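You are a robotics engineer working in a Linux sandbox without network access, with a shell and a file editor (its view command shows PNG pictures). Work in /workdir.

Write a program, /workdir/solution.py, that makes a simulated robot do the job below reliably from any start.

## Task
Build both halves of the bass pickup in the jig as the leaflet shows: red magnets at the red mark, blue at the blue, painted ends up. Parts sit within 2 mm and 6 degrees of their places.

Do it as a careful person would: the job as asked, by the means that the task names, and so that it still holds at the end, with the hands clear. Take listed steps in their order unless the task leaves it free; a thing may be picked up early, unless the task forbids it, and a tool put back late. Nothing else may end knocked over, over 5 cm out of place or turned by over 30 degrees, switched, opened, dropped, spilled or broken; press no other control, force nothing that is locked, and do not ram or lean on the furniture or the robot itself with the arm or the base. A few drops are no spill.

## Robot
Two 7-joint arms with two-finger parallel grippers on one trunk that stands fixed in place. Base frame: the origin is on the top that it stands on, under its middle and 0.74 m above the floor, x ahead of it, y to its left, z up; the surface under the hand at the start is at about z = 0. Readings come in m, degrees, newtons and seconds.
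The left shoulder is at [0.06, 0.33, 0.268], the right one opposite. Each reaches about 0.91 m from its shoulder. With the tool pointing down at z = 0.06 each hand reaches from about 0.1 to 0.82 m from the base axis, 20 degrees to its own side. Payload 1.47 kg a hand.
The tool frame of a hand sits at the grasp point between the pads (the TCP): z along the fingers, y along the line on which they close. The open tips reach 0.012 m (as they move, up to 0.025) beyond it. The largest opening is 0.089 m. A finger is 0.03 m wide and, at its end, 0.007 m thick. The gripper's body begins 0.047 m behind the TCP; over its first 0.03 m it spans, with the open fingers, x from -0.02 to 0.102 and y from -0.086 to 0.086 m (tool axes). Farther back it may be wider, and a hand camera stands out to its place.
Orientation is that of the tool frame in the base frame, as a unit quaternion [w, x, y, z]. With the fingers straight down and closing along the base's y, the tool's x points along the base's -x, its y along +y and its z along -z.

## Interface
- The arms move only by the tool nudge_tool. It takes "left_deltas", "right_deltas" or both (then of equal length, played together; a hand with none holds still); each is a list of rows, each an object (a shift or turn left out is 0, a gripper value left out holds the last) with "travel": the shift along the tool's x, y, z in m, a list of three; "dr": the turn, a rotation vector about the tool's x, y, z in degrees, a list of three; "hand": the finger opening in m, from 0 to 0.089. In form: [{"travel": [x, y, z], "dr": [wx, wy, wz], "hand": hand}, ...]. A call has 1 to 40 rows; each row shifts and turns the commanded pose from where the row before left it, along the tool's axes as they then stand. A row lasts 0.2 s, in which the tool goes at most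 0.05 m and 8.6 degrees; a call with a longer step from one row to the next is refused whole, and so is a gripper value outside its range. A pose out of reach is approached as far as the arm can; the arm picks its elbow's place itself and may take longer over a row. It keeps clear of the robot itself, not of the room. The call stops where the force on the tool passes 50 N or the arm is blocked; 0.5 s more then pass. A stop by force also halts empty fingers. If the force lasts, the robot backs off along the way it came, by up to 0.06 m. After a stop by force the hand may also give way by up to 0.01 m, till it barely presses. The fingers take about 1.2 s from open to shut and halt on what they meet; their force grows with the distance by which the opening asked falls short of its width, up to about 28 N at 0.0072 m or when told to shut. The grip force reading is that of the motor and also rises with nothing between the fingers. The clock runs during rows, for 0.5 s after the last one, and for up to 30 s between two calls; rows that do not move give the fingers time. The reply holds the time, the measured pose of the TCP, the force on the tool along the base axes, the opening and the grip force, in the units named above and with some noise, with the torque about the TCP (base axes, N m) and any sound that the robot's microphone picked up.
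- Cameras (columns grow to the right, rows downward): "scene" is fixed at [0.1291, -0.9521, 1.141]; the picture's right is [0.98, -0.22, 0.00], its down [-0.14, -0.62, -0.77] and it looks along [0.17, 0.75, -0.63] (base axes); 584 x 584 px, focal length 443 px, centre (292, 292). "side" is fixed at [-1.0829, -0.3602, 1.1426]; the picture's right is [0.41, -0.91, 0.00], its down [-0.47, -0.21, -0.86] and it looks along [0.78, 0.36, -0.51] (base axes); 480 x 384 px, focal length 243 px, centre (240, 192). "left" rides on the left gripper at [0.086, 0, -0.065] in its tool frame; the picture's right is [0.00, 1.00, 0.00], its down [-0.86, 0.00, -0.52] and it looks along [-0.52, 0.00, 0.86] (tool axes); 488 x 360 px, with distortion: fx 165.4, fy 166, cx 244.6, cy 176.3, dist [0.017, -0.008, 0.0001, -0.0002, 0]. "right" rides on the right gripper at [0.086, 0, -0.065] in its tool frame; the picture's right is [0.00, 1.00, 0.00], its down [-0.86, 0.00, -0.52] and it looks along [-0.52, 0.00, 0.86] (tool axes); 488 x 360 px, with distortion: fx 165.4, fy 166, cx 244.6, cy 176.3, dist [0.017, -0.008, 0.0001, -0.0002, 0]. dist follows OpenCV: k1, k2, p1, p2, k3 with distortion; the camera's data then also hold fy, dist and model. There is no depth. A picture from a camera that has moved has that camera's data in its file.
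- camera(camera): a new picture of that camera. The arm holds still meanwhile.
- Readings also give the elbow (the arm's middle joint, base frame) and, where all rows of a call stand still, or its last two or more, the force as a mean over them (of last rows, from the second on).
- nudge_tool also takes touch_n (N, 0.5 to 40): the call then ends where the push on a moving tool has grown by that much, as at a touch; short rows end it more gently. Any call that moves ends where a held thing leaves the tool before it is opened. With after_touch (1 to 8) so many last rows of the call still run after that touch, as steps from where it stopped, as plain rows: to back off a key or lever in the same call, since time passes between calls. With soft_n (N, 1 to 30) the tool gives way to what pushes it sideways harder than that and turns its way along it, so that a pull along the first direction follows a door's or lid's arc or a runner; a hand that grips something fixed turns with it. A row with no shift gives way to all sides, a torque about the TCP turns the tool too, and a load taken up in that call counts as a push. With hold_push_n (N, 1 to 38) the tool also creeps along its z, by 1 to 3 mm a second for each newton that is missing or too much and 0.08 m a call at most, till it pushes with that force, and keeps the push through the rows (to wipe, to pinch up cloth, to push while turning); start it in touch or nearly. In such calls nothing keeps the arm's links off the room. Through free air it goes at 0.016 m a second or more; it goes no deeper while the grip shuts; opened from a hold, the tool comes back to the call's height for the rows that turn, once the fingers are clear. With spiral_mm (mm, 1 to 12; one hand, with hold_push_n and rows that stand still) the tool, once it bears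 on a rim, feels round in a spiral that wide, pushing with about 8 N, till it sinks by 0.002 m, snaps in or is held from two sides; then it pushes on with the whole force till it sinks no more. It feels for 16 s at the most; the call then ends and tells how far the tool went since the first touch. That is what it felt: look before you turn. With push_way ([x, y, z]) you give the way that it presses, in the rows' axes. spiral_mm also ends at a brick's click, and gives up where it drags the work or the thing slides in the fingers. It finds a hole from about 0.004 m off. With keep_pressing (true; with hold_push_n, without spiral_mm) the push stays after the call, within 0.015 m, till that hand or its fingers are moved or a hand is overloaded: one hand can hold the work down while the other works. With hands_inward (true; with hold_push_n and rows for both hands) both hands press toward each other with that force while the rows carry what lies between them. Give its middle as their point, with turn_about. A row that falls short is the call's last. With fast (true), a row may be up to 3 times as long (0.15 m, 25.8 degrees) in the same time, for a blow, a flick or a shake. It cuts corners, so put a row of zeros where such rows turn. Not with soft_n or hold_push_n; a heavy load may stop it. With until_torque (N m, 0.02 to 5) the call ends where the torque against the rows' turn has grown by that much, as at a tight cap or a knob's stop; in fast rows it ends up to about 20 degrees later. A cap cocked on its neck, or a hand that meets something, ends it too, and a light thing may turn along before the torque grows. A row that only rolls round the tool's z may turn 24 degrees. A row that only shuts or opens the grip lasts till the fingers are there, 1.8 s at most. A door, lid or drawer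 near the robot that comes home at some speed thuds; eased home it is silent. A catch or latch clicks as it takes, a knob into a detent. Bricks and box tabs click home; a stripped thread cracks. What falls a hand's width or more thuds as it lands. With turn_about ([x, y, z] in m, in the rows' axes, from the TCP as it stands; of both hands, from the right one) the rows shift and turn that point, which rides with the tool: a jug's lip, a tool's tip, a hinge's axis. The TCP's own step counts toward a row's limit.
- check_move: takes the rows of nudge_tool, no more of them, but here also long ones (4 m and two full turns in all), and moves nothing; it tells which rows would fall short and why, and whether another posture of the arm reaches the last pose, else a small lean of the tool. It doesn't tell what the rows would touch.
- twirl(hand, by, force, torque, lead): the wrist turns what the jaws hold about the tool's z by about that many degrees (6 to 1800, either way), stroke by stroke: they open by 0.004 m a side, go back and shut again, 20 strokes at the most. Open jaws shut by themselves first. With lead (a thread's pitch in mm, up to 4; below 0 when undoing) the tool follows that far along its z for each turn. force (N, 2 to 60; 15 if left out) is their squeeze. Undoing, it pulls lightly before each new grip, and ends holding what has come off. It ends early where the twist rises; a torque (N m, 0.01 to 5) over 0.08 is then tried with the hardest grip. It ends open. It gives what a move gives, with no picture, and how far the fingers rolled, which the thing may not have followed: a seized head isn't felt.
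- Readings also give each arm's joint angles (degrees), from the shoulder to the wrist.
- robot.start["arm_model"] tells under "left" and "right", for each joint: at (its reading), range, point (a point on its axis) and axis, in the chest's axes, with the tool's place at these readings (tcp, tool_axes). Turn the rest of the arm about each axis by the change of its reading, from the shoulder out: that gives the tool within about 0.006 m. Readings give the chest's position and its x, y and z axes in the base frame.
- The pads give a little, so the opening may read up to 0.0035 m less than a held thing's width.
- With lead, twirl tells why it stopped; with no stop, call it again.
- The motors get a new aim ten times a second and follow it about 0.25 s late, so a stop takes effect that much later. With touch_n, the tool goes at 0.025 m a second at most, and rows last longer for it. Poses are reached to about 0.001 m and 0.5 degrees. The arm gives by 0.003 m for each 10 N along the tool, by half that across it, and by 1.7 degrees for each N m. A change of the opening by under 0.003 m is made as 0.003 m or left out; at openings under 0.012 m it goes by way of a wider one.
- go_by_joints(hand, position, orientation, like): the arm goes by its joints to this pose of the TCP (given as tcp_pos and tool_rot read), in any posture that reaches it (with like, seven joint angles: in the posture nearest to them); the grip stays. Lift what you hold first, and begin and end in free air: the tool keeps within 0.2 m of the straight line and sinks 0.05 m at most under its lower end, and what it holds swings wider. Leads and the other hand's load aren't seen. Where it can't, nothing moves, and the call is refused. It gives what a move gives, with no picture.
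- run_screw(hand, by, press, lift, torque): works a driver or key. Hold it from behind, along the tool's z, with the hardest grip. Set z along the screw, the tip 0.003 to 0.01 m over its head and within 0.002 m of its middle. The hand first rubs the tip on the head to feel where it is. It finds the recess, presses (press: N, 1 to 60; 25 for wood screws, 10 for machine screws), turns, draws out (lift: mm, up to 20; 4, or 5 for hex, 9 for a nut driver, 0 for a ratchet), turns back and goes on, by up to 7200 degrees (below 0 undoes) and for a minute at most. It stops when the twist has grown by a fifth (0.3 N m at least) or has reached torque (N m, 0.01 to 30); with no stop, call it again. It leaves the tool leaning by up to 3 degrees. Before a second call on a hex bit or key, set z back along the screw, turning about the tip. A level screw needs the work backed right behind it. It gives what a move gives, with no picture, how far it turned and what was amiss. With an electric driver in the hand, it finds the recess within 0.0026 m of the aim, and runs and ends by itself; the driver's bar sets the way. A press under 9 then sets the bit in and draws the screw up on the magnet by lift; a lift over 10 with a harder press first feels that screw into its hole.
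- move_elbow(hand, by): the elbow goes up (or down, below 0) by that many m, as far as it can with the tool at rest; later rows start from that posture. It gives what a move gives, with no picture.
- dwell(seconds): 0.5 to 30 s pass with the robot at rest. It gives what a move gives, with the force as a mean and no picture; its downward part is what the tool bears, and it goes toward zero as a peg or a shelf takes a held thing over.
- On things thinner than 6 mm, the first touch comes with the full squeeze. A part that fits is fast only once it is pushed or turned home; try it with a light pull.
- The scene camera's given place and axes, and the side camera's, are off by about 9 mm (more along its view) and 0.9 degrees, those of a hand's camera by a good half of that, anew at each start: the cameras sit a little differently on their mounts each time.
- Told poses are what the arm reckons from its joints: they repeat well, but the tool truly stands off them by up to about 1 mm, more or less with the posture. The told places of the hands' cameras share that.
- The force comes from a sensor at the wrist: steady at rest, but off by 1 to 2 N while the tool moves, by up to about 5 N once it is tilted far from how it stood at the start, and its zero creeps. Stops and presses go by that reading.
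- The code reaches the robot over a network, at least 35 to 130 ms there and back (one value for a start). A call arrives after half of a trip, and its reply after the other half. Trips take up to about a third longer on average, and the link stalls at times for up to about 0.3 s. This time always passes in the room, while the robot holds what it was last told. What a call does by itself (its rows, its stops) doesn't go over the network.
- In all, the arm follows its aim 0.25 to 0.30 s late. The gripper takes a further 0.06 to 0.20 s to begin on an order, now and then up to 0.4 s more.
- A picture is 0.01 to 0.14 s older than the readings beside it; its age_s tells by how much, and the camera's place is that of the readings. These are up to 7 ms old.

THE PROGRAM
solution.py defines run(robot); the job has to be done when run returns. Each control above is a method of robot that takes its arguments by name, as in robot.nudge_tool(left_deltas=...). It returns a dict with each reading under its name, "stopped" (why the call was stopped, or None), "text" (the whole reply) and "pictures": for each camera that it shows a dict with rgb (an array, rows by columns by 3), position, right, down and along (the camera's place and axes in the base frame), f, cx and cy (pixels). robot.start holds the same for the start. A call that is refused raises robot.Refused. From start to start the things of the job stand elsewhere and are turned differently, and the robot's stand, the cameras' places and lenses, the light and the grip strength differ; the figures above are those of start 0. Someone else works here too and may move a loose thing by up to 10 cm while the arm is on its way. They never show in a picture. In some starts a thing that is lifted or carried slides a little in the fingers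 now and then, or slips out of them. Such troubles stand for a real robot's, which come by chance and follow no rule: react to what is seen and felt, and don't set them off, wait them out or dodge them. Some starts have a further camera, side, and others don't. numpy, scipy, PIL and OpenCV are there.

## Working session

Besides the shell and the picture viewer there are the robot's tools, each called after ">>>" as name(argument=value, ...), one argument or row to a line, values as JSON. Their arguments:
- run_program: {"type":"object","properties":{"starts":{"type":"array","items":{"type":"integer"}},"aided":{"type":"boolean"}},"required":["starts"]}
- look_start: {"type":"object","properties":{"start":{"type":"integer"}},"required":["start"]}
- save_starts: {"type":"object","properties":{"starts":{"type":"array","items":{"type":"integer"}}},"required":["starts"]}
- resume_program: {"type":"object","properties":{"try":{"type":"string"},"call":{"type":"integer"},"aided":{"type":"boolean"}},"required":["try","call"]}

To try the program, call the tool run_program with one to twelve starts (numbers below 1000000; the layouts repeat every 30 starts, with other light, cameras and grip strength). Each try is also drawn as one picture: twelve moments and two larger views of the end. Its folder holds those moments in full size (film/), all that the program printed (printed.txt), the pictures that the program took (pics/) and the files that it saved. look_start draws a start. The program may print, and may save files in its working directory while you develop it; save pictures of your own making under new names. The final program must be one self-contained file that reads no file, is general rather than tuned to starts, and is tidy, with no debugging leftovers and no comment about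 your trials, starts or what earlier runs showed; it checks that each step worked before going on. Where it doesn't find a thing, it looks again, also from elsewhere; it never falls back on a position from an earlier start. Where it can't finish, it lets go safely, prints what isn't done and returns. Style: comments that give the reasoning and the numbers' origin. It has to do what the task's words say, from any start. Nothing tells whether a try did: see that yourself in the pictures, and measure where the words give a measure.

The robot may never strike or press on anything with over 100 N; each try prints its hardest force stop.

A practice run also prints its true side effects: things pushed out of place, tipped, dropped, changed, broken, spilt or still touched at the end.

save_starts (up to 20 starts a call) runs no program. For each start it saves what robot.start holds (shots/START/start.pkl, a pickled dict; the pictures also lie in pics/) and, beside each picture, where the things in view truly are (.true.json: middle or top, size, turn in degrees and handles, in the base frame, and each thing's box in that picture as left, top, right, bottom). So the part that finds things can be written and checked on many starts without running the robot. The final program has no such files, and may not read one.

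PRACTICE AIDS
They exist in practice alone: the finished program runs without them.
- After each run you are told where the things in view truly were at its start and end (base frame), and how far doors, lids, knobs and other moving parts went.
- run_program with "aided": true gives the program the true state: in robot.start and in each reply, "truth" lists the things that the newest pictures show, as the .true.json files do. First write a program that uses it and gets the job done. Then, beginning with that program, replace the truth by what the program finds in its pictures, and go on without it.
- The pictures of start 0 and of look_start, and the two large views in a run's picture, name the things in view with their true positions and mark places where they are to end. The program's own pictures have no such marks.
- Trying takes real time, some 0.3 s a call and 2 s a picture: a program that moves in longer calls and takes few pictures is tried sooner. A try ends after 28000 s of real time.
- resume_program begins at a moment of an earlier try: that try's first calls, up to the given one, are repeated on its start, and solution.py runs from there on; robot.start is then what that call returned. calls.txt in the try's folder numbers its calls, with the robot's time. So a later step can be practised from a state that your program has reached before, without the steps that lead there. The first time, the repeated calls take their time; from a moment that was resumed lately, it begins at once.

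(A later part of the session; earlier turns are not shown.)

View /workdir/v/out.png

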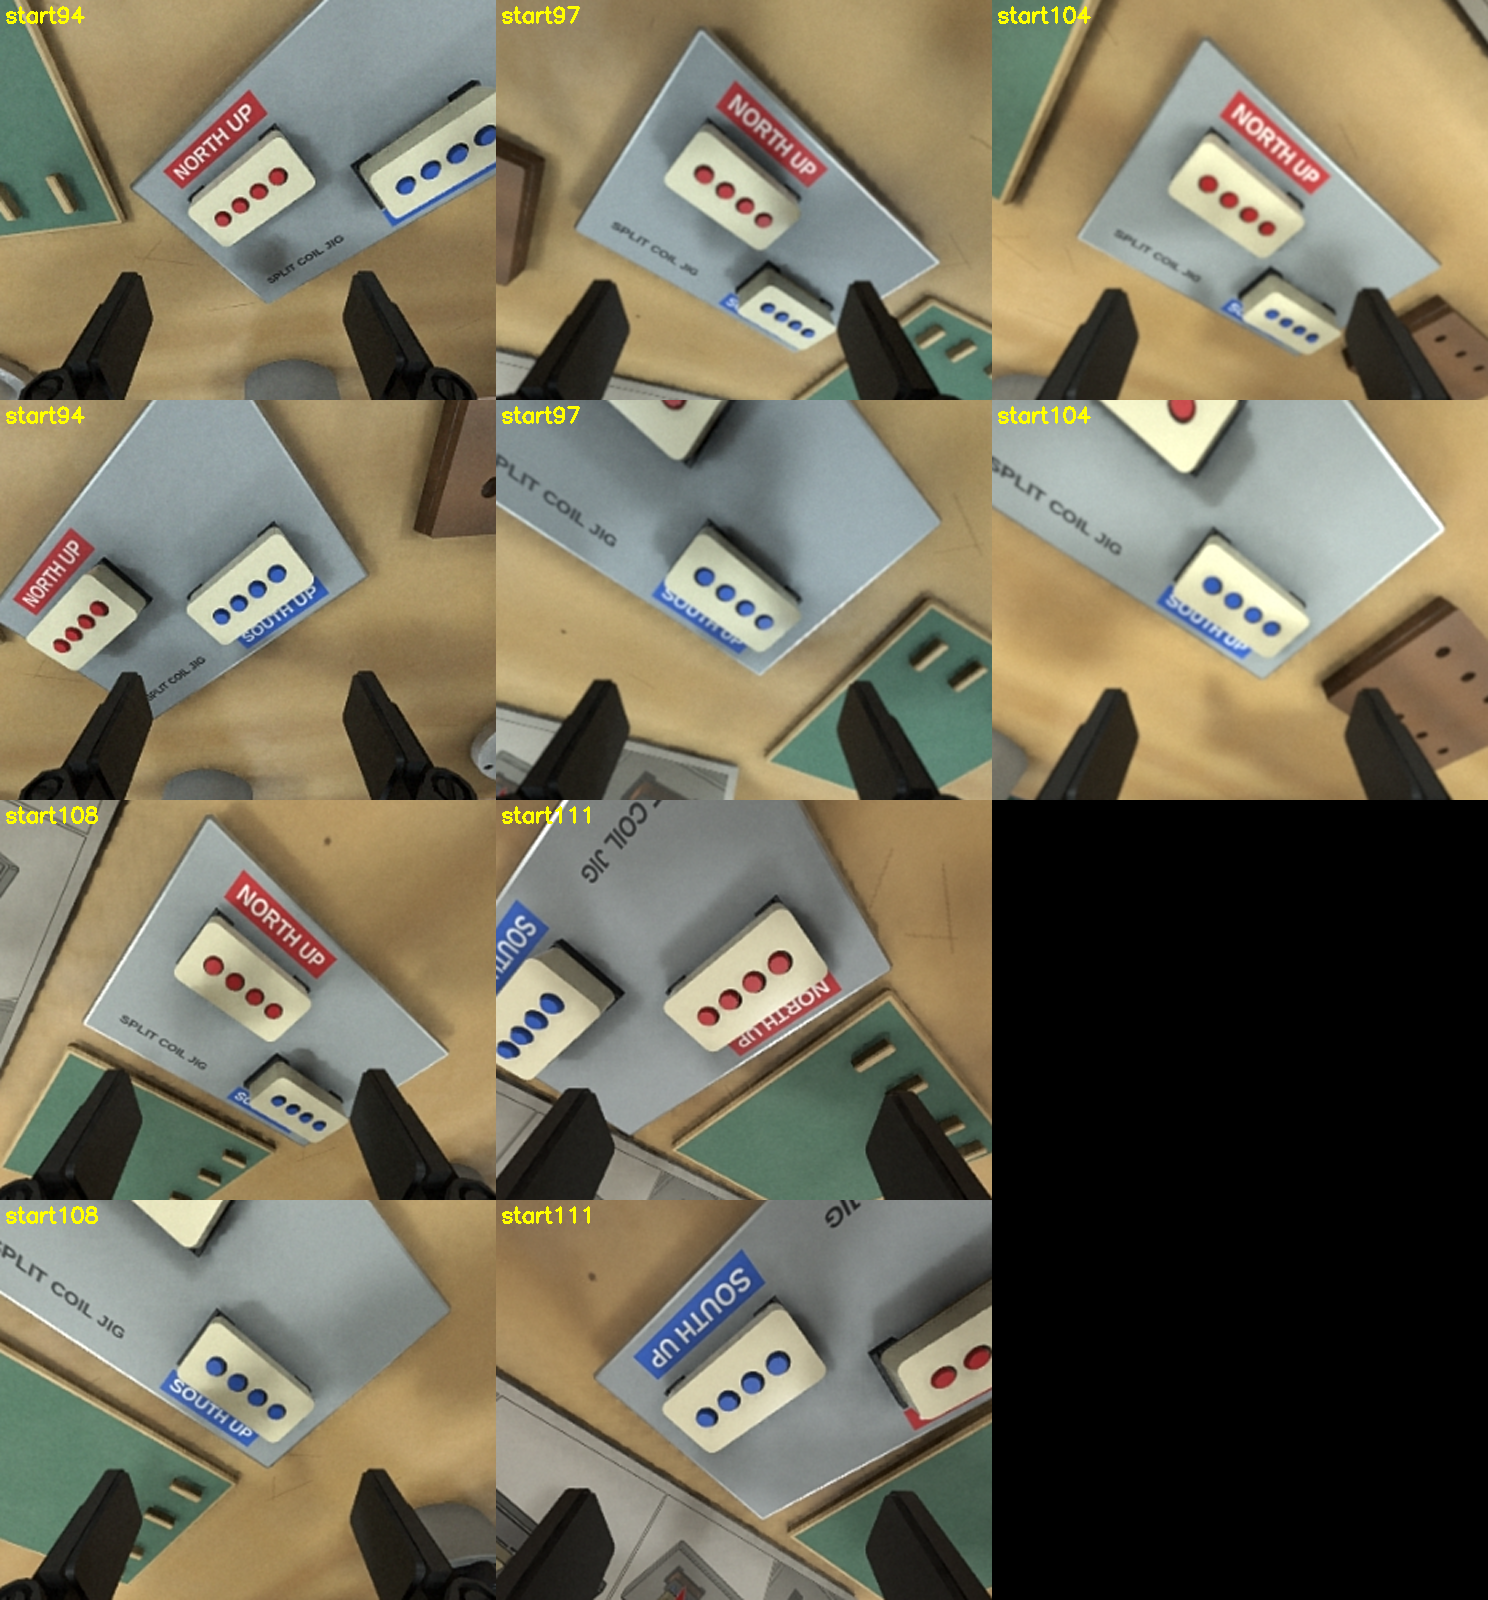

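View /workdir/runs/051_start91/film.png

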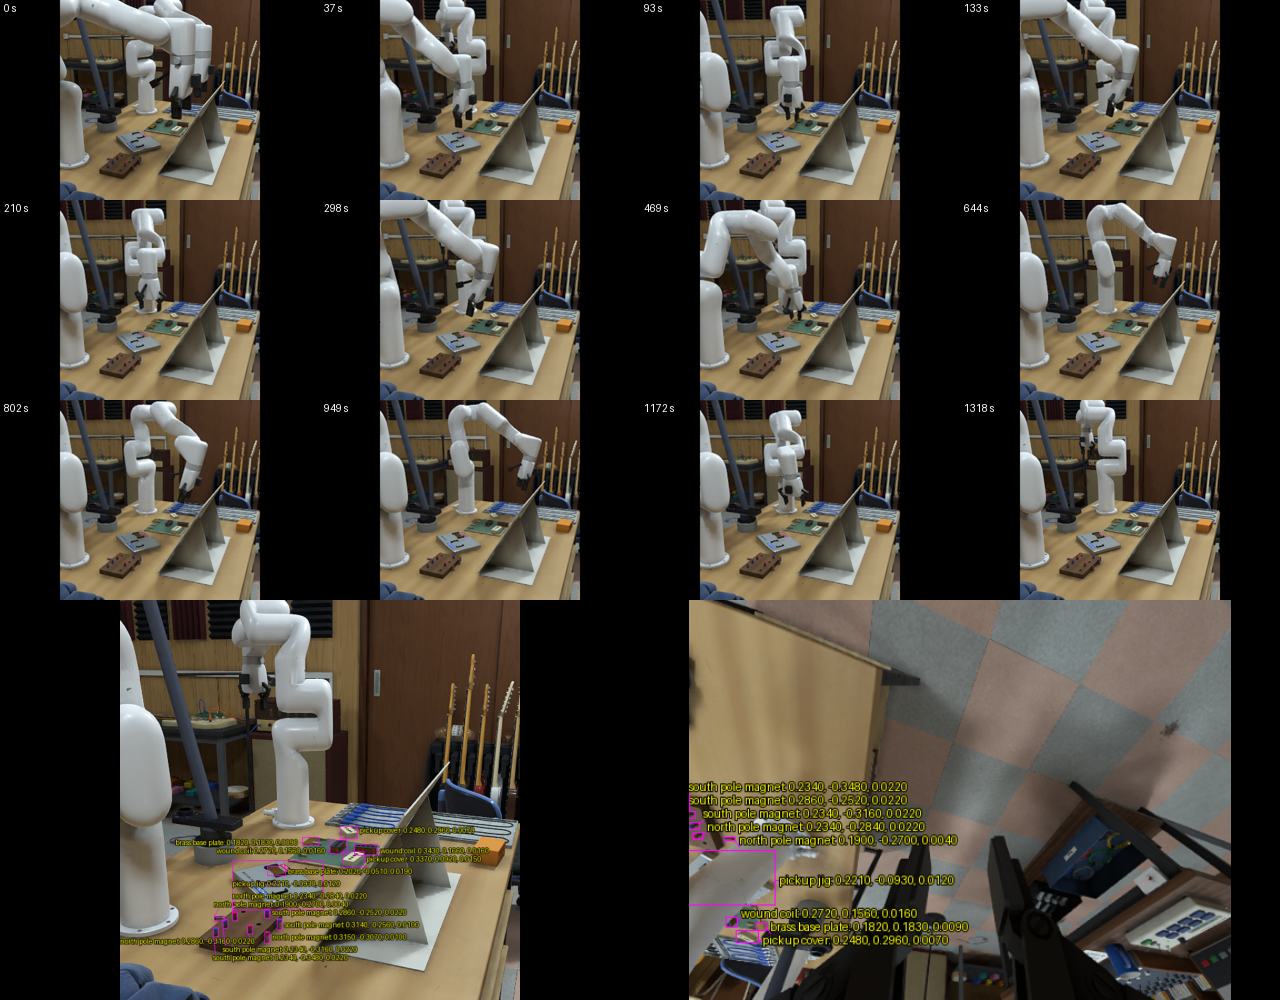

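```bash
cd /workdir && cat grid.py; ls runs/051_start91/pics | grep png | head -60 | tr '\n' ' '; echo; grep -n camera runs/051_start91/calls.txt | head -45 | tr '\n' ';'; cat src/f_job.py | sed -n 1,330p
```

```text
import sys,glob,cv2,numpy as np
r=sys.argv[2]; T=[]
for n in sys.argv[3:]:
    p=glob.glob(f'runs/{r}/pics/{int(n):03d}_*.png')[0]
    im=cv2.imread(p); cv2.putText(im,n,(5,22),0,.7,(0,255,255),2); T.append(im)
while len(T)%3: T.append(T[0]*0)
cv2.imwrite(sys.argv[1],np.vstack([np.hstack(T[i:i+3]) for i in range(0,len(T),3)]))
000_left.png 000_right.png 000_scene.png 000_side.png 008_left.png 012_left.png 017_left.png 021_left.png 029_right.png 034_right.png 038_right.png 043_right.png 047_right.png 054_right.png 061_right.png 079_left.png 086_left.png 093_left.png 1001_left.png 1005_left.png 1009_left.png 100_left.png 1016_right.png 1020_right.png 1024_right.png 1028_right.png 1032_right.png 1035_right.png 1042_right.png 1050_right.png 1054_right.png 1058_right.png 1062_right.png 1069_left.png 1073_left.png 1077_left.png 1081_left.png 1085_left.png 1088_left.png 1095_left.png 1103_left.png 1107_left.png 1111_left.png 1115_left.png 1122_right.png 1126_right.png 1130_right.png 1134_right.png 1138_right.png 113_left.png 1141_right.png 1147_right.png 1156_right.png 1160_right.png 1164_right.png 1168_right.png 1175_left.png 1179_left.png 117_left.png 1183_left.png 
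7:7 8.0 s camera;11:11 10.0 s camera;15:15 13.7 s camera;19:19 16.8 s camera;26:26 25.0 s camera;30:30 27.3 s camera;34:34 29.8 s camera;38:38 33.4 s camera;42:42 36.3 s camera;48:48 40.6 s camera;54:54 45.0 s camera;69:69 65.3 s camera;75:75 70.4 s camera;81:81 75.0 s camera;87:87 92.1 s camera;97:97 108.0 s camera;101:101 110.0 s camera;105:105 112.5 s camera;109:109 115.0 s camera;116:116 124.2 s camera;120:120 126.7 s camera;124:124 129.2 s camera;128:128 132.8 s camera;132:132 150.3 s camera;142:142 163.0 s camera;146:146 165.5 s camera;150:150 167.8 s camera;154:154 171.4 s camera;161:161 179.1 s camera;165:165 183.0 s camera;169:169 186.6 s camera;173:173 188.9 s camera;177:177 211.1 s camera;188:188 223.1 s camera;196:196 230.7 s camera;199:199 231.8 s camera;205:205 236.3 s camera;213:213 245.9 s camera;217:217 248.0 s camera;221:221 250.3 s camera;225:225 252.8 s camera;232:232 260.2 s camera;236:236 262.6 s camera;240:240 266.6 s camera;244:244 268.7 s camera;

# --------------------------------------------------------------------------- the job

HOVER = 0.048       # finger tips at this height clear everything on the bench
STATIONS = {"left": (0.02, 0.155, 0.29, 0.425), "right": (-0.115, -0.25, -0.385, -0.52)}
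SWEEPS = ((0.285, 0.0), (0.23, 0.04), (0.31, -0.04))    # the camera's x and a sideways shift, by turns
PATIENCE = 20       # setbacks in all
# Where to try next, in mm along the tool's x and y, if a part lands on a rim. The holes and
# nests catch 0.7 mm; the arm scatters by half of that, and the camera is least sure along x.
SEARCH = ((0, 0), (0, 0), (1, 0), (-1, 0), (0, 0.8), (0, -0.8), (2, 0), (-2, 0))


def survey_pose(arm, x, y):
    """Leaning by 15 degrees, the camera looks nearly straight down from 0.245 m and takes in
    a strip 0.3 m deep. The fingers stay above the clutter at the bench's ends. Out there the
    hand turns outward, which keeps its last joint off the limit."""
    yaw = arm.outward * max(arm.outward * heading([x, y] - arm.column) + 20, 0)
    axes = pointing_down(yaw) @ about_y(15)
    return Pose([x, y, 0] - axes @ arm.eye, axes).at_height(0.16)


def looking_at(point, yaw, z):
    """A pose from which the camera sees a point clear of the fingers."""
    axes = pointing_down(yaw)
    return Pose(point - axes[:, 0] * 0.03, axes).at_height(z)


class Job:
    def __init__(self, robot):
        self.arms = [Arm(robot, side) for side in ("left", "right")]
        self.bench = Bench(self.arms)
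        self.busy = self.arms[0]        # the arm that is at work; the other one waits aside
        self.load = self.grip = None    # what it holds, and how
        self.sweeps = self.fumbles = 0

    # ---- taking turns

    def other(self, arm):
        return self.arms[arm is self.arms[0]]

    def park(self, arm):
        """Turned outward and back, an arm leaves the other one most room at its column."""
        if arm.aim.p[0] > -0.2:
            arm.go(Pose([-0.27, 0.7 * arm.outward, 0.3], pointing_down(-110 * arm.outward)))

    def use(self, arm):
        self.park(self.other(arm))
        self.busy = arm

    @contextlib.contextmanager
    def trying(self, arm, tool):
        """If the work at a tool pose fails, another one is preferred next time. Slips come by chance."""
        try:
            yield
        except Setback as setback:
            if not isinstance(setback, Slip):
                self.bench.failed.append((arm, tool))
            raise

    # ---- looking

    def sweep(self):
        """Pictures along the whole bench, from other places each time."""
        x, shift = SWEEPS[self.sweeps % len(SWEEPS)]
        self.sweeps += 1
        views = []
        for arm, order in ((self.busy, 1), (self.other(self.busy), -1)):
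            self.use(arm)
            for y in STATIONS[arm.side][::order]:
                arm.go(survey_pose(arm, x, y + shift), hand=OPEN)
                views.append(arm.look())
        return views

    def calibrate(self, arm, survey):
        """The cameras sit up to a centimetre off their told places. Seen from three sides and
        heights, the jig's labels tell by how much; seen from far aside, also the camera's roll."""
        self.use(arm)
        views = [view for view in survey if view.arm is arm and label_pixels(view) is not None]
        for yaw, z in ((0, 0.08), (90 * arm.outward, 0.07), (180, 0.10)):
            poses = [looking_at(self.bench.jig.p, yaw + swing, z) for swing in (0, 30, -30)]
            arm.go(min(poses, key=lambda pose: (not arm.can_descend_to(pose), max(strain(arm, pose), 3))), hand=OPEN)
            views.append(arm.look())
        jig = calibrate_on(views, self.bench.jig)
        if jig.match < 0.8:
            arm.mount = np.zeros(6)
            raise Setback(f"the {arm.side} camera could not be calibrated")
        self.bench.jig, arm.calibrated = jig, True

    def find_jig(self, views):
        guesses = [guess for guess in map(jig_in, views) if guess]
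        for guess in guesses + [self.bench.jig] * bool(self.bench.jig):
            seated = [Thing(slot.kind, guess @ self.bench.place_of(slot)) for slot in self.bench.slots if slot.filled]
            close = [view.past(seated, 2 * MM) for view in nearest_views(views, guess.p)]
            pose = best_fit(close, flat_shape("jig"), around(guess), leeway(4, 4, 2, 0, 0, 3))
            if pose.match > 0.6 or not close[0].arm.calibrated:
                self.bench.jig = (pose if close[0].arm.calibrated else guess).at_height(JIG_TOP)
                return
        raise Setback("the jig is not in sight")

    def sight_jig(self, views):
        """The jig in close pictures. What is measured against it in the same pictures is
        free of the errors in the arm's readings."""
        views = [view.past(self.bench.seated(), 2 * MM) for view in views]
        jig = best_fit(views, flat_shape("jig"), around(self.bench.jig), leeway(3, 3, 1, 0.3, 0.3, 2))
        if jig.match < 0.6 or jig.seen < 0.12:
            raise Setback("the jig is not where it was")
        self.bench.jig = jig.levelled().at_height(JIG_TOP)
        return jig

    def sight_coil(self, views, jig, half):
        """Follow a coil within the play of its nest."""
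        bench, top = self.bench, UP * TOP["coil"]
        coil = fit(views, flat_shape("coil", bench.open_holes(half)), jig @ bench.coils[half].shifted(top),
                   leeway(0.7, 0.7, 0.2, 0, 0, 1), (2.5, 1.5, 1.5))
        if coil.match > 0.5:
            bench.coils[half] = (jig.inv() @ coil).levelled().at_height(0)

    def take_stock(self):
        """Find the jig, the stand, the board and every part that is not in its place yet."""
        bench, views = self.bench, self.sweep()
        self.find_jig(views)
        for arm in (self.busy, self.other(self.busy)):
            if not arm.calibrated:
                self.calibrate(arm, views)
        self.audit()
        wanted = [slot.kind for slot in bench.missing()]
        found = [thing for part in ("plate", "coil", "cover") if part in wanted
                 for thing in find_parts(views, part, wanted.count(part), bench.is_loose)]
        bench.stand, bench.board = find_stand(views) or bench.stand, find_board(views) or bench.board
        coils = [Box(thing.kind, thing.pose) for thing in found + bench.seated() if thing.part == "coil"]
        for colour in set(wanted) & set(COLOURS):       # a glint on a coil's copper can pass for red paint
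            found += [thing for thing in find_magnets(views, colour, bench.jig, bench.floor_under)
                      if bench.is_loose(thing) and clearance(thing.pose([CAP]), coils) > 1.5 * MM]
        # A cover that sits askew on its coil shows no dark holes; it is looked for there.
        for slot in bench.slots:
            if slot.kind == "cover" and slot.tried and not slot.filled:
                found.append(Thing("cover", bench.jig @ bench.place_of(slot)))
                found[-1].pose.match = 0.45
        for thing in found:
            thing.pose.match -= 0.35 * sum(np.linalg.norm(thing.pose.p - ghost) < 0.008 for ghost in bench.ghosts)
        # There are no spare parts, so of each kind only the likeliest count.
        bench.loose = [thing for part in dict.fromkeys(wanted) for thing in distinct(
            [thing for thing in found if thing.part == part], 0.005, 0)[:wanted.count(part)]]

    def is_seated(self, views, jig, slot):
        """Whether pictures show the slot's part in its place, well within 2 mm and 6 degrees."""
        bench = self.bench
        if slot.kind in COLOURS:
            want = jig @ bench.place_of(slot)
            pose = fit(views, magnet_shape(slot.kind), want, leeway(1, 1, swell=BLEED), (2.5, 1.5, 1.5))
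        else:
            want = jig @ Pose(NEST[slot.half] + UP * TOP[slot.kind])
            holes = bench.open_holes(slot.half) if slot.kind == "coil" else ()
            pose = best_fit(views, flat_shape(slot.kind, holes), around(want, 1.5 * MM), leeway(1.5, 1.5, 1.5, 3, 3, 3))
        off = want.inv() @ pose
        lift = abs(off.R[2, :2] * SIZE[slot.kind][:2]).max()        # an end or side on a bracket stands 3 mm high
        good = convinces(slot.kind, pose) and abs(off.p).max() < 1.6 * MM and lift < 2.2 * MM and abs(off.yaw) < 4
        # An empty nest has much the same outline as a plate.
        good = good and (slot.kind in COLOURS or any(kind_by_colour(view, want) == slot.kind for view in views))
        if good and slot.kind == "coil":
            self.sight_coil(views, jig, slot.half)
        return good

    def audit(self):
        """Look at each half again, to see which of its topmost parts are in their places."""
        for half in COLOURS:
            slots = [slot for slot in self.bench.slots if slot.half == half and slot.tried and not slot.buried]
            doubtful = slots
            # Seen along the row, a magnet that stands on the coil would pass for one in the next hole.
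            poses = [looking_at(self.bench.jig(NEST[half]), self.bench.jig.yaw + yaw, 0.085)
                     for yaw in (50, 130, 230, 310)]
            choices = sorted(itertools.product(self.arms, poses), key=lambda choice: (
                strain(*choice) + 3 * (choice[0] is not self.busy) + angle_between(choice[0].aim, choice[1]) / 100))
            choices = [(arm, pose) for arm, pose in choices if arm.can_descend_to(pose)]
            for arm, pose in choices[:2]:       # a doubt has to stand from a second side
                if doubtful:
                    self.use(arm)
                    arm.go(pose, hand=OPEN)
                    views = arm.look_twice()
                    jig = self.sight_jig(views)
                    doubtful = [slot for slot in doubtful if not self.is_seated(views, jig, slot)]
            for slot in slots:
                slot.filled = False
                if slot not in doubtful:
                    self.bench.fill(slot)

    # ---- taking

    def sight_part(self, view, thing):
        """A loose part from close by, just before it is taken."""
        shape = loose_shape(thing.kind, thing.lies)
        if thing.lies:
            pose = best_fit([view], shape, around(thing.pose), leeway(0, 3, 3, 8, swell=BLEED))
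            turned = fit_lying([view], thing.kind, pose(CAP))
            pose = turned if turned.match > pose.match + 0.05 else pose
        elif thing.kind in COLOURS:
            pose = best_fit([view], shape, around(thing.pose), leeway(3, 3, swell=BLEED))
        else:
            pose = fit_flat([view], thing.kind, thing.pose)
        if thing.kind == "plate" and pose.tilt < 1:
            # Bright brass looks larger, and so up to 2.5 mm nearer. Tips that aim that much too
            # high ride over a plate, so its height is taken from what it rests on.
            floor = self.bench.floor_under(pose.p)
            for top in np.add([floor] if floor > BOARD_TOP else [0, BOARD_TOP, RISER_TOP], SIZE["plate"][2]):
                if abs(pose.p[2] - top) < 3.5 * MM:
                    pose = fit([view], shape, pose.at_height(top), leeway(3, 3, 0.5, 0, 0, 4, BLEED))
        # A coil is as long and as wide as a plate.
        if not convinces(thing.kind, pose) or (thing.kind == "plate" and kind_by_colour(view, pose) == "coil"):
            self.bench.ghosts.append(thing.pose.p)
            raise Setback(f"a {thing} is not where it was")
        thing.pose = pose

    def close_on(self, arm, thing, grip):
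        """Slide the open fingers along the thing and shut them. Returns the grip as it came out."""
        hold = thing.pose @ grip.held.inv()
        arm.move(hold.backed((hold.inv() @ arm.aim).p[2] * -1))
        arm.feel(hold, 4, slow=0.010)
        if (hold.inv() @ arm.pose).p[2] < -3.5 * MM:
            raise Setback(f"the fingers met something on their way to a {thing}")
        held = arm.pose.inv() @ thing.pose
        arm.grip(0)
        if not grip.empty < arm.opening < grip.width + 2 * MM:
            arm.grip(max(grip.opening, arm.opening + 6 * MM))
            raise Setback(f"the fingers did not get hold of a {thing}")
        grip = copy.copy(grip)      # shutting has centred and squared the thing between the pads
        grip.held = Pose([held.p[0], grip.held.p[1], held.p[2]], grip.held.R)
        return grip

    def take(self, plan):
        """Pick a thing up, unless it turns out to need another plan."""
        arm, thing, grip = plan.arm, plan.thing, plan.grip
        self.use(arm)
        thing.pose.R = plan.pose.R
        hold = thing.pose @ grip.held.inv()
        height = max(HOVER - hold(grip.fingers)[:, 2].min(), 0.022)
        with contextlib.suppress(OutOfReach), self.trying(arm, hold):
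            arm.go(hold.backed(height / -hold.R[2, 2]), then=[hold], hand=grip.opening)
            self.sight_part(arm.look(), thing)
            seen = thing.pose @ grip.held.inv()
            # Which grips fit between a lying magnet and a wall depends closely on the angle between them.
            if np.linalg.norm(seen.p - hold.p) < 0.012 and angle_between(seen, hold) < (8 if thing.lies else 25):
                self.grip, self.load = self.close_on(arm, thing, grip), thing
        if self.load:
            self.fumbles = 0
            self.bench.loose.remove(thing)
            arm.lift(arm.aim.p[2] + 0.02)       # a magnet has to come straight out of its hole

    def offer(self):
        """Hold the load out so that the side that is to be its top faces the other arm: aslant
        for a quarter turn, level for half a turn. Returns it as that arm is to take it."""
        arm, load = self.busy, self.load
        if load.lies:
            arm.go(Pose([0.28, 0, 0.10], pointing_down(90 * arm.outward) @ about_y(50)))
            return Thing(load.kind, arm.pose @ self.grip.held)
        # The other hand spreads wider round these, so the camera has to hang away from it.
        upturned = load.kind == "upturned cover"
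        arm.go(Pose([0.30, 0, 0.18], pointing_down(-90 * arm.outward) @ about_y(-90 if upturned else -50)))
        middle = arm.pose(self.grip.held(-UP * SIZE[load.kind][2] / 2))
        along, up = -arm.outward * arm.pose.R[:, 1], arm.pose.R[:, 2] if upturned else -arm.pose.R[:, 0]
        return Thing(load.part, Pose(middle + up * SIZE[load.part][2] / 2, np.c_[along, np.cross(up, along), up]))

    def sight_offer(self, views, thing):
        """The part in the other hand. A cover that lay on its edge may show its open side."""
        kinds = (thing.part, "upturned cover") if thing.part == "cover" else (thing.kind,)
        loose = leeway(2, 2, 2, swell=BLEED) if thing.kind in COLOURS else leeway(2, 3, 3, 3)
        thing = max((Thing(kind, best_fit(views, loose_shape(kind), around(thing.pose), loose)) for kind in kinds),
                    key=lambda thing: thing.pose.match)
        if thing.pose.match < 0.5:
            raise Setback(f"the {thing} is not where the other hand should hold it")
        return thing

    def hand_over(self, slot):
        """No single hand can stand a part up that lies on its side or upside down. So one
        hand holds it out, and the other takes it as if it stood."""
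        giver, taker, given = self.busy, self.other(self.busy), self.grip
        thing = self.offer()
        _, grip = self.bench.taking_grip(taker, thing, slot)
        hold = thing.pose @ grip.held.inv()
        taker.go(hold.backed(0.10), then=[hold], hand=grip.opening)
        try:
            views = []
            for aside, back in ((0.04, 0.04), (-0.04, 0.04), (0, 0.014)):       # from either side, for the depth
                taker.move(thing.pose @ grip.held.inv() @ Pose([0, aside, -back]), step=0.02)
                views.append(taker.look())
                if len(views) > 1:
                    thing = self.sight_offer(views, thing)
            grip = self.close_on(taker, thing, grip)
        except Setback:
            taker.move(taker.aim.backed(0.10), step=0.02)
            raise
        self.busy, self.grip, self.load = taker, grip, Thing(thing.kind, thing.pose.levelled())
        giver.grip(given.opening)
        giver.move(giver.aim.backed(0.08), step=0.02)
        self.park(giver)

    # ---- placing

    def sight_load(self, view, doubt):
        """Where the load sits in the hand. Mostly as it was taken, but it may have slid."""
        kind, held = self.load.kind, self.grip.held
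        if view.arm.opening < self.grip.empty:
            raise Slip(f"a {self.load} has slipped out of the hand")
        shape = loose_shape(kind, body=True)
        if kind in COLOURS:
            # One view can't tell a magnet's depth, and a shadow on it looks like a shift. So
            # the grip's own figures stand until a miss gives reason to doubt them.
            pose = fit([view], shape, view.tool @ held, leeway(0.2, 0.2), (1.5, 1.5))
            slides = [held.varied([x * MM, 0, 0, 0, np.radians(pitch), 0])
                      for x in (0, 3, -3) for pitch in (0, 12, -12) if doubt and pose.match < 0.45]
            loose = leeway(1.5, 0.4, 0, 0, 5)
        else:
            pose = fit([view], shape, view.tool @ held, leeway(1, 1, 1, 0.3, 0.3, 1, BLEED * (kind == "plate")))
            slides = [held.shifted([x * MM, 0, z * MM]) for x in (0, 4, -4) for z in (0, 3, -3)]
            loose = leeway(3, 3, 3, 3, 8, 2)
        if pose.match < 0.8 and slides:
            slid = best_fit([view], shape, [view.tool @ slide for slide in slides], loose)
            pose = slid if slid.match > pose.match + 0.15 else pose
        if pose.match < 0.4 and kind not in COLOURS:
            raise Setback(f"a {self.load} does not sit in the hand as it should")
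        return view.tool.inv() @ pose

    def let_go(self, opening):
        arm = self.busy
        if arm.aim.p[2] < arm.pose.p[2] + 0.5 * MM:     # tips that bear on something jam as they open
            arm.lift(arm.pose.p[2] + MM)
        arm.grip(opening)
        self.load = None
        arm.lift(arm.aim.p[2] + 0.012)
```

```bash
cd /workdir && ls runs/051_start91/pics | grep png | sort -n | sed -n 14,70p | tr '\n' ' '; python3 grid.py v/g.png 051_start91 8 12 17 100 113 117 $(ls runs/051_start91/pics | grep png | sort -n | sed -n '28p;37p;38p' | cut -d_ -f1)
```

```text
054_right.png 061_right.png 079_left.png 086_left.png 093_left.png 100_left.png 113_left.png 117_left.png 122_left.png 126_left.png 134_right.png 139_right.png 143_right.png 148_right.png 153_right.png 164_right.png 169_right.png 173_right.png 177_right.png 185_left.png 189_left.png 194_left.png 198_left.png 203_left.png 215_left.png 223_left.png 226_left.png 233_left.png 241_left.png 246_left.png 250_left.png 254_left.png 261_right.png 266_right.png 270_right.png 274_right.png 278_right.png 281_right.png 288_right.png 297_right.png 301_right.png 305_right.png 309_right.png 316_left.png 321_left.png 325_left.png 329_left.png 333_left.png 336_left.png 343_left.png 352_left.png 356_left.png 360_left.png 364_left.png 372_right.png 376_right.png 380_right.png 
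```

View /workdir/v/g.png

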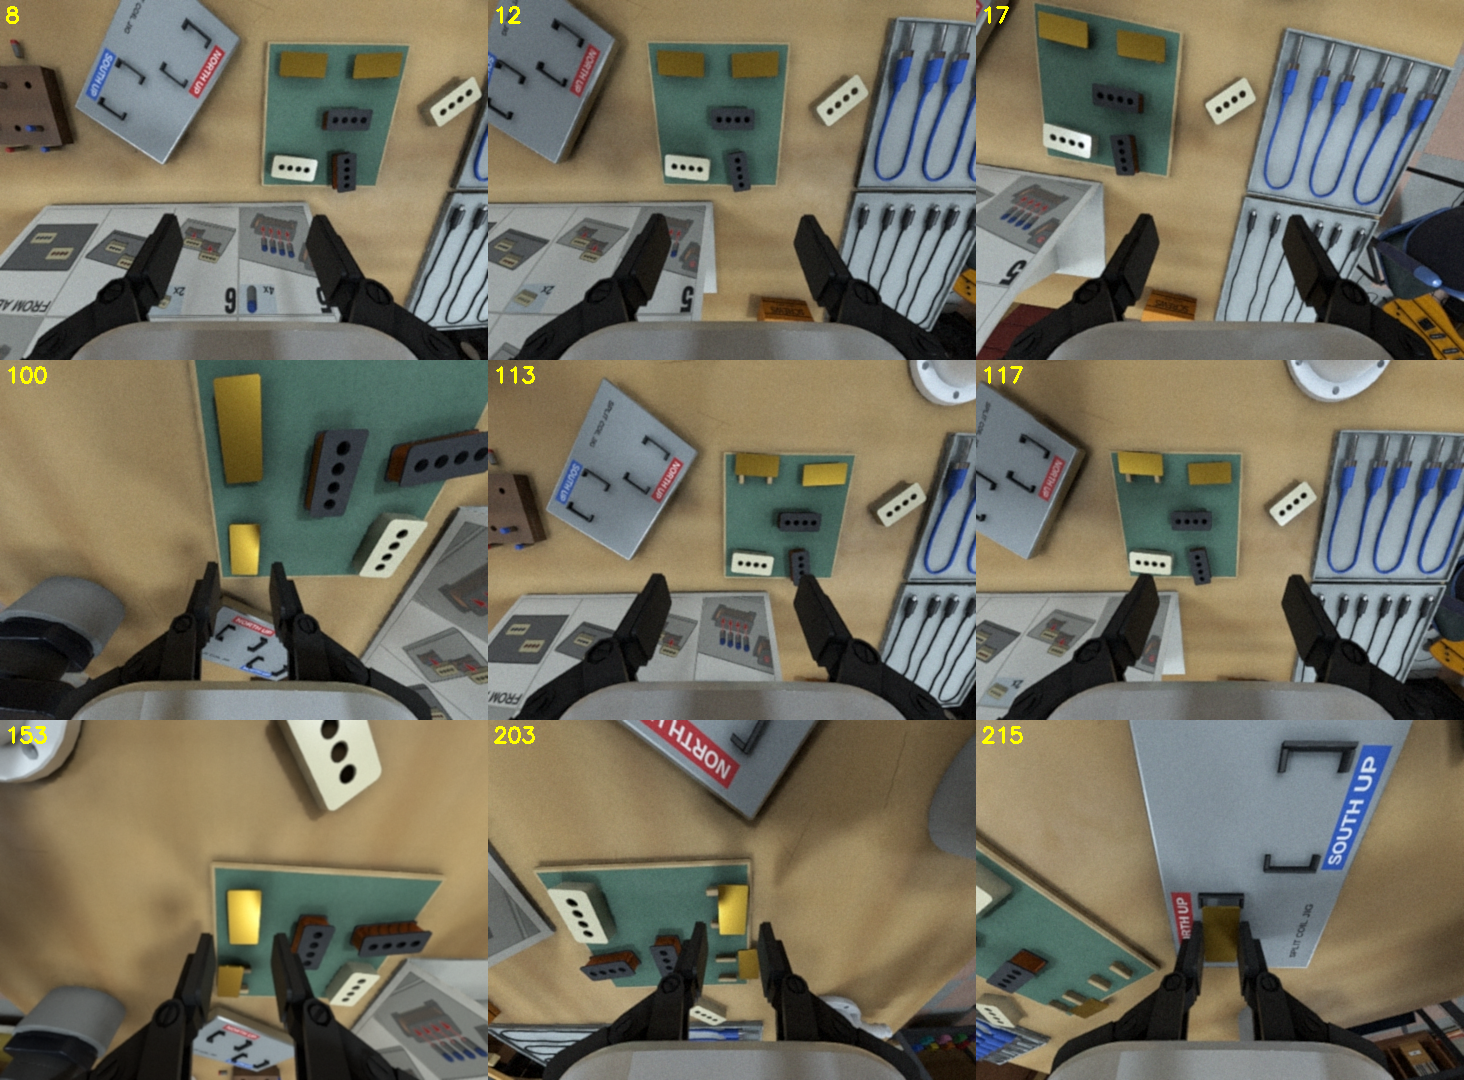

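```bash
cd /workdir && cat src/e_plan.py
```

```text
# --------------------------------------------------------------------------- ways to hold things

# How far the finger tips go below a thing's top. On a plate they pass its underside by 2 mm;
# on a magnet they leave 11 mm free, of which 6 go into the coil before it is let go.
DEPTH = {"plate": 0.004, "coil": 0.010, **dict.fromkeys(["cover", *COLOURS, *TUMBLED], 0.009)}
FINGER_EDGE = 0.015     # half a finger's width
AT_EDGE = 0.0105        # this far from a finger's middle, a magnet is flush with its edge
OVER_EDGE = 0.0125      # held this far out, a magnet may touch a wall and the fingers still pass


class Grip:
    """`held` is the thing's pose in the tool, `width` what the jaws span, `room` their gap on
    either side before they shut. `drawback` counts against it when grips are compared.
    A grip `to_pass` leaves the other hand room to take the thing over."""

    def __init__(self, held, width, room, drawback):
        self.held, self.width, self.drawback, self.to_pass = held, width, drawback, False
        self.opening = width + 2 * room
        self.empty = width - 4 * MM     # the pads give by up to 3.5 mm; jaws that shut further hold nothing
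        # What the fingers sweep as they shut; they thicken from 7 mm by 1 mm in 9.
        x, side, up, out = np.meshgrid(np.linspace(-FINGER_EDGE, FINGER_EDGE, 7), (1, -1),
                                       (0.001, 0.008, 0.016, 0.020, 0.028), (0, 0.5, 1))
        y = width / 2 + MM + out * (room + 0.006 + up / 9)
        self.fingers = np.stack([x, side * y, tip_reach(width) - up], -1).reshape(-1, 3)


def from_above(kind, along=0.0, room=0.005, drawback=0.0, endwise=False, lean=0):
    """A grip on an upright thing, which sits `along` toward the camera's side of the fingers.
    With a `lean` above 0 that side goes down, and the wrist goes with it."""
    width = SIZE[kind][0 if endwise else 1]
    axes = about_y(lean) @ pointing_down(90 * endwise).T
    return Grip(Pose([along, 0, tip_reach(width) - DEPTH[kind]], axes), width, room, drawback + abs(lean) / 4)


def on_its_side(direction, along, room=0.005, drawback=0.0, lean=0):
    """A grip on a lying magnet. The tips aim 1.5 mm below its underside, to stop on the floor.
    One that lies aslant is held by its rims, or else the jaws turn it square."""
    width = abs(about_z(direction)[1, :2]) @ [MAGNET_LENGTH, 2 * MAGNET_RADIUS]
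    axes = about_y(lean) @ about_z(direction) @ about_y(90)
    lowest = np.sign(lean) * FINGER_EDGE
    middle = [lowest, 0, tip_reach(width)] + about_y(lean) @ [along - lowest, 0, -MAGNET_RADIUS - 1.5 * MM]
    grip = Grip(Pose(middle + axes[:, 2] * MAGNET_LENGTH / 2, axes), width, room, drawback + abs(lean) / 4)
    grip.empty += 2 * MAGNET_RADIUS - width
    grip.fingers[:, 2] = grip.fingers[:, 2].clip(None, tip_reach(width) - 3 * MM)   # stopped there, they still hold
    return grip


def on_its_end(colour, lean, room=0.005, drawback=0.0):
    """A grip on an upright magnet's top that leaves it in the camera's view."""
    return from_above(colour, AT_EDGE - DEPTH[colour] * np.tan(np.radians(lean)), room, drawback, lean=lean)


def grips_for(thing, to_slot, floor, wall):
    """A lean takes the wrist away from an arm's column, and a finger's corner into a gap. It spoils
    the view and the hold, so steep ones, and any on a coil or cover, only serve to fetch a thing
    to a spare place. So do grips that are square to the nearest wall, but not to a magnet."""
    kind, grips = thing.kind, []
    leans = () if to_slot else (15, -15, 27, -27)
    for room, tight in ((0.005, 0), (0.0025, 2)):
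        if to_slot and not thing.upright:       # a magnet's painted end stands 12 mm clear of the fingers
            grips += [on_its_side(0, 0.017, room, tight) if thing.lies else from_above(kind, 0, room + MM, tight, True)]
            grips[-1].to_pass = True
            continue
        if thing.lies:
            slant = wrap(heading(wall.axes[:, 0]) - heading(thing.pose.R[:, 2]), 90)
            for quarter, skew in itertools.product(range(4), (0, slant)):
                direction, odd = 90 * quarter + skew, tight + quarter % 2 + abs(skew) / 10
                grips += [on_its_side(direction, along, room, odd + 100 * abs(along))
                          for along in (0, 0.007, -0.007, OVER_EDGE, -OVER_EDGE)]
                grips += [on_its_side(direction, np.sign(lean) * (OVER_EDGE + off * MM), room, odd + abs(off) / 2, lean)
                          for lean in leans for off in (0, 2, -3)]
        elif kind in COLOURS:
            grips += [on_its_end(kind, lean, room, tight) for lean in (0, 12, 24)]
            grips += [from_above(kind, along, room, tight + odd)        # the fingers hide those at the far edge
                      for along, odd in ((0, 1), (-AT_EDGE, 3), (OVER_EDGE, 3), (-OVER_EDGE, 6))]
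            grips += [from_above(kind, AT_EDGE + MM, room, tight + 3, lean=12)]
        elif kind == "plate":
            grips += [from_above(kind, np.sign(lean) * FINGER_EDGE, room, tight, lean=lean)
                      for lean in leans or (15, -15)]
            if abs(thing.pose.R[2, 1]) > 0.1:       # propped up on one side, it is taken by its ends' raised halves
                grips += [from_above(kind, along, room + MM, tight, True) for along in (0.012, -0.012)]
        else:
            grips += [from_above(kind, np.sign(lean) * AT_EDGE, room + MM, tight + 4 * endwise, endwise, lean)
                      for lean in leans for endwise in (False, True)]
        # Off its riser, level tips ride up over a plate; only leaning ones bite, with their corners.
        if thing.part in HOLE_RADIUS or (kind == "plate" and thing.pose.p[2] - max(floor, BOARD_TOP) > 0.006):
            grips += [from_above(kind, along, room + MM, tight + odd, endwise)
                      for along, endwise, odd in ((0, False, 0), (0.012, False, 1), (-0.012, False, 2), (0, True, 4))]
    return grips


def clearance(points, boxes):
    """The least gap between some points and the boxes that stand higher than they are."""
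    return min(box.distance(points[points[:, 2] < box.top]).min(initial=1.0) for box in boxes) if boxes else 1.0


# The corners of the gripper's body and of its camera, and the camera's underside with 5 mm to spare.
HAND = np.array([[0.102, 0, -0.047], [0.102, 0, -0.09],
                 *([x, y, -0.047] for x in (-0.02, 0.02) for y in (-0.07, 0.07))])
CAMERA = np.array([[x, y, -0.042] for x in np.linspace(0.06, 0.102, 6) for y in np.linspace(-0.03, 0.03, 7)])


def strain(arm, tool):
    """How awkward a tool pose is for an arm: 0 is easy, 10 is at the limit."""
    def excess(value, scale):
        return (max(value, 0) / scale) ** 2

    # By check_move, the wrist gets from 0.17 to 0.72 m from its own column and to within 0.13 m
    # of the other one; the hand's corners get to within 0.09 m of either.
    reach, to_other = (np.linalg.norm(tool.backed(WRIST).p[:2] - arm.column * [1, side]) for side in (1, -1))
    hand = tool(HAND)
    to_columns = min(np.linalg.norm(hand[:, :2] - arm.column * [1, side], axis=1).min() for side in (1, -1))
    if not 0.18 < reach < 0.71 or to_other < 0.14 or to_columns < 0.09 or abs(arm.roll(tool)) > ROLL_LIMIT:
        return np.inf
    # The leaflet stands right behind the work and leans back by 0.73 m for each m of height.
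    toward_leaflet = (hand[:, 0] - 0.73 * hand[:, 2]).max()
    return (excess(0.23 - reach, 0.015) + excess(reach - 0.66, 0.02) + excess(0.18 - to_other, 0.013)
            + excess(0.125 - to_columns, 0.012) + excess(toward_leaflet - 0.37, 0.02)
            + excess(0.05 - hand[:, 2].min(), 0.008) + excess(abs(arm.roll(tool)) - 160, 7))


class Plan:
    def __init__(self, cost, arm, thing, grip, pose):
        self.cost, self.arm, self.thing, self.grip, self.pose = cost, arm, thing, grip, pose


# --------------------------------------------------------------------------- the bench

# For each kind: how high its top ends above the jig; how far above that it first meets a
# rim (the brackets, the coil's face, the magnets' ends); and how far above it is let go.
TOP = {"plate": 0.002, "coil": 0.018, "cover": 0.020, "red": 0.022, "blue": 0.022}
RIM = {"plate": 0.005, "coil": 0.003, "cover": 0.016, "red": 0.016, "blue": 0.016}
LET_GO = {"plate": 0.002, "coil": 0.0, "cover": 0.0, "red": 0.010, "blue": 0.010}
SPARE_SPOTS = ([0.045, 0.035, 0], [-0.045, -0.035, 0])      # the jig's two bare quarters


class Slot:
    """A part's place. It is `tried` once a part was held over it, and `buried` once the next
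    layer is on, which both hides the part and keeps it there."""

    def __init__(self, kind, half, hole=np.zeros(3)):
        self.kind, self.half, self.hole = kind, half, hole
        self.filled = self.tried = self.buried = False

    def __str__(self):
        return f"a {name_of(self.kind)} at the {self.half} mark"


class Bench:
    """What is known to stand where, and which hand and grip suit a move best."""

    def __init__(self, arms):
        self.arms, self.loose = arms, []
        self.jig = self.stand = self.board = None
        self.coils = {half: Pose(NEST[half]) for half in COLOURS}      # where they sit in their nests
        self.failed = []        # arms and tool poses that did not work out
        self.ghosts = []        # where a close look did not find what a survey had
        # The leaflet's order: plates, coils, red magnets, blue magnets, covers.
        self.slots = [*(Slot(kind, half) for kind in ("plate", "coil") for half in COLOURS),
                      *(Slot(half, half, hole) for half in COLOURS for hole in HOLES),
                      *(Slot("cover", half) for half in COLOURS)]

    def place_of(self, slot):
        """A slot in the jig's frame. Magnets and covers follow the coil, which has some play."""
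        base = Pose(NEST[slot.half]) if slot.kind == "plate" else self.coils[slot.half]
        return base @ Pose(slot.hole + UP * TOP[slot.kind])

    def open_holes(self, half):
        return [slot.hole for slot in self.slots if slot.kind == half and not slot.filled]

    def missing(self):
        return [slot for slot in self.slots if not slot.filled]

    def seated(self):
        return [Thing(slot.kind, self.jig @ self.place_of(slot)) for slot in self.slots if slot.filled]

    def is_loose(self, thing):
        """Whether a find is more than another sight of a part that is in its place."""
        apart = 0.025 if thing.kind in TUMBLED else 0.006
        return all(np.linalg.norm(other.pose.p - thing.pose.p) > apart
                   for other in self.seated() if other.kind == thing.part)

    def fill(self, slot):
        slot.filled = True
        for earlier in self.slots[:self.slots.index(slot)]:
            earlier.buried |= earlier.half == slot.half and earlier.kind != slot.kind

    def fixtures(self):
        slabs = {"jig": self.jig, "stand": self.stand, "board": self.board}
        boxes = [Box(kind, pose) for kind, pose in slabs.items() if pose]
        boxes += [Box("bracket", self.jig @ Pose(nest + end)) for nest in NEST.values() for end in BRACKETS]
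        return boxes + [Box(thing.kind, thing.pose) for thing in self.seated()]

    def floor_under(self, point):
        """The height of what a magnet at this point would rest on."""
        holes = [(self.stand(STAND_HOLES), STAND_HOLE_FLOOR)] if self.stand else []
        holes += [(self.jig(self.coils[half](HOLES)), JIG_TOP + TOP["plate"]) for half in COLOURS
                  if any(slot.filled for slot in self.slots if (slot.kind, slot.half) == ("coil", half))]
        for places, floor in holes:
            if np.linalg.norm((places - point)[:, :2], axis=1).min() < MAGNET_RADIUS and point[2] < floor + 0.024:
                return floor
        return max([0, *(box.top for box in self.fixtures() if box.distance(point)[0] < MM and box.top < point[2])])

    def others(self, thing):
        return [Box(other.kind, other.pose) for other in self.loose if other is not thing]

    def nearest_wall(self, thing):
        return min(self.fixtures(), key=lambda box: abs(box.distance(thing.pose.p)[0]))

    def turnings(self, thing):
        """The poses that are the same to a thing's shape; a magnet's start square to the nearest wall."""
        if thing.kind in COLOURS and not thing.lies:
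            square = Pose(thing.pose.p, self.nearest_wall(thing).axes)
            return [square.spun(degrees) for degrees in range(0, 360, 15)]
        return [thing.pose] if thing.lies else [thing.pose, thing.pose.spun(180)]

    def vacant(self, thing, poses):
        """Those of the poses at which nothing loose lies in the thing's way. A survey may put a
        fallen plate as much too low as it is thick, so the test reaches 2 mm deeper."""
        others = self.others(thing)
        return [pose for pose in poses if clearance(Box(thing.kind, pose).filling() - 2 * MM * UP, others) > MM]

    def ways_in(self, thing, slot):
        """The poses at which a thing can be let go in a slot."""
        place = self.jig @ self.place_of(slot)
        return [pose.raised(LET_GO[slot.kind]) for pose in self.vacant(thing, [place, place.spun(180)])]

    def spare_places(self, thing):
        poses = []
        for spot in SPARE_SPOTS:
            for degrees in range(0, 360, 30 if thing.kind in COLOURS else 180):
                if thing.lies:
                    cap = about_z(degrees)[:, 0] * MAGNET_LENGTH / 3 + UP * MAGNET_RADIUS
                    poses.append(self.jig @ lying(spot + cap, degrees))
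                else:
                    poses.append(self.jig @ Pose(spot + UP * SIZE[thing.kind][2], about_z(degrees)))
        return self.vacant(thing, poses)

    def easiest(self, arm, grip, thing, poses):
        """The least cost at which a hand holds a thing at one of several poses, and that pose."""
        def effort(tool):
            repeats = sum(who is arm and np.linalg.norm(tool.p - failed.p) < 0.008 and angle_between(tool, failed) < 18
                          for who, failed in self.failed)
            return strain(arm, tool) + angle_between(arm.aim, tool) / 300 + 8 * repeats

        others, fixtures, best = self.others(thing), self.fixtures(), (np.inf, None)
        tools = [pose @ grip.held.inv() for pose in poses]
        for cost, pose, tool in sorted(zip(map(effort, tools), poses, tools), key=lambda entry: entry[0]):
            if cost < best[0]:
                points, floor = tool(np.vstack([grip.fingers, CAMERA])), Box(thing.kind, pose).bottom
                # The floor merely stops the tips; but if it does so early, they get no hold.
                cost += 10 * max((floor - points[:, 2].min()) / MM - 1.5, 0) ** 2
                points[:, 2] = np.maximum(points[:, 2], floor + 1.5 * MM)
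                # A survey is good to 2 mm, and landing on a fixture does no harm.
                loose, fixed = clearance(points, others) / MM, clearance(points, fixtures) / MM
                cost += max(5 - min(loose, fixed), 0) ** 2 / 2 if loose > 0 and fixed > -2 else np.inf
                if cost < best[0] and arm.can_descend_to(tool):
                    best = cost, pose
        return best

    def taking_grip(self, arm, thing, slot):
        """The least cost at which a hand that is passed a part puts it in, and its grip."""
        kind = thing.part
        grips = [on_its_end(kind, lean) for lean in (0, 12)] if kind in COLOURS else [from_above(kind, room=0.006)]
        targets = self.ways_in(thing, slot)
        return min(((self.easiest(arm, grip, thing, targets)[0] + grip.drawback, grip) for grip in grips),
                   key=lambda entry: entry[0])

    def plans(self, thing, slot, busy):
        """Each way to bring a thing to a slot or, without a slot, to a spare place."""
        targets = self.ways_in(thing, slot) if slot else self.spare_places(thing)
        grips = grips_for(thing, slot, self.floor_under(thing.pose.p + UP * 0.004), self.nearest_wall(thing))
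        for (arm, other), grip in itertools.product(itertools.permutations(self.arms), grips):
            cost, pose = self.easiest(arm, grip, thing, self.turnings(thing))
            if pose is not None:
                placing = (self.taking_grip(other, thing, slot) if grip.to_pass
                           else self.easiest(arm, grip, thing, targets))
                cost += placing[0] + grip.drawback + (arm is not busy) + 3 * (1 - thing.pose.match)
                if cost < np.inf:
                    yield Plan(cost, arm, thing, grip, pose)

    def best_plan(self, slot, busy):
        """The easiest move that fills a slot. If there is none, or only a poor one, a move
        that sets something aside (once): what lies on the nest, else a part or its neighbour."""
        def near(point):
            return [thing for thing in self.loose if Box(thing.kind, thing.pose).distance(point)[0] < 0.035]

        parts = [thing for thing in self.loose if thing.part == slot.kind]
        if not parts:
            raise Setback(f"nothing was found for {slot}")
        direct = [plan for thing in parts for plan in self.plans(thing, slot, busy)]
        best = min(direct, key=lambda plan: plan.cost, default=None)
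        if best and best.cost < 25:
            return best, slot
        for things in (near(self.jig(NEST[slot.half])), parts, [t for part in parts for t in near(part.pose.p)]):
            aside = min((plan for thing in things if not thing.set_aside for plan in self.plans(thing, None, busy)),
                        key=lambda plan: plan.cost, default=None)
            if aside and (not best or aside.cost < best.cost - 10):
                return aside, None
        if not best:
            self.ghosts = [thing.pose.p for thing in parts]     # finds that were doubted get another chance
            raise Setback(f"no hand can get at the part for {slot}")
        return best, slot
```

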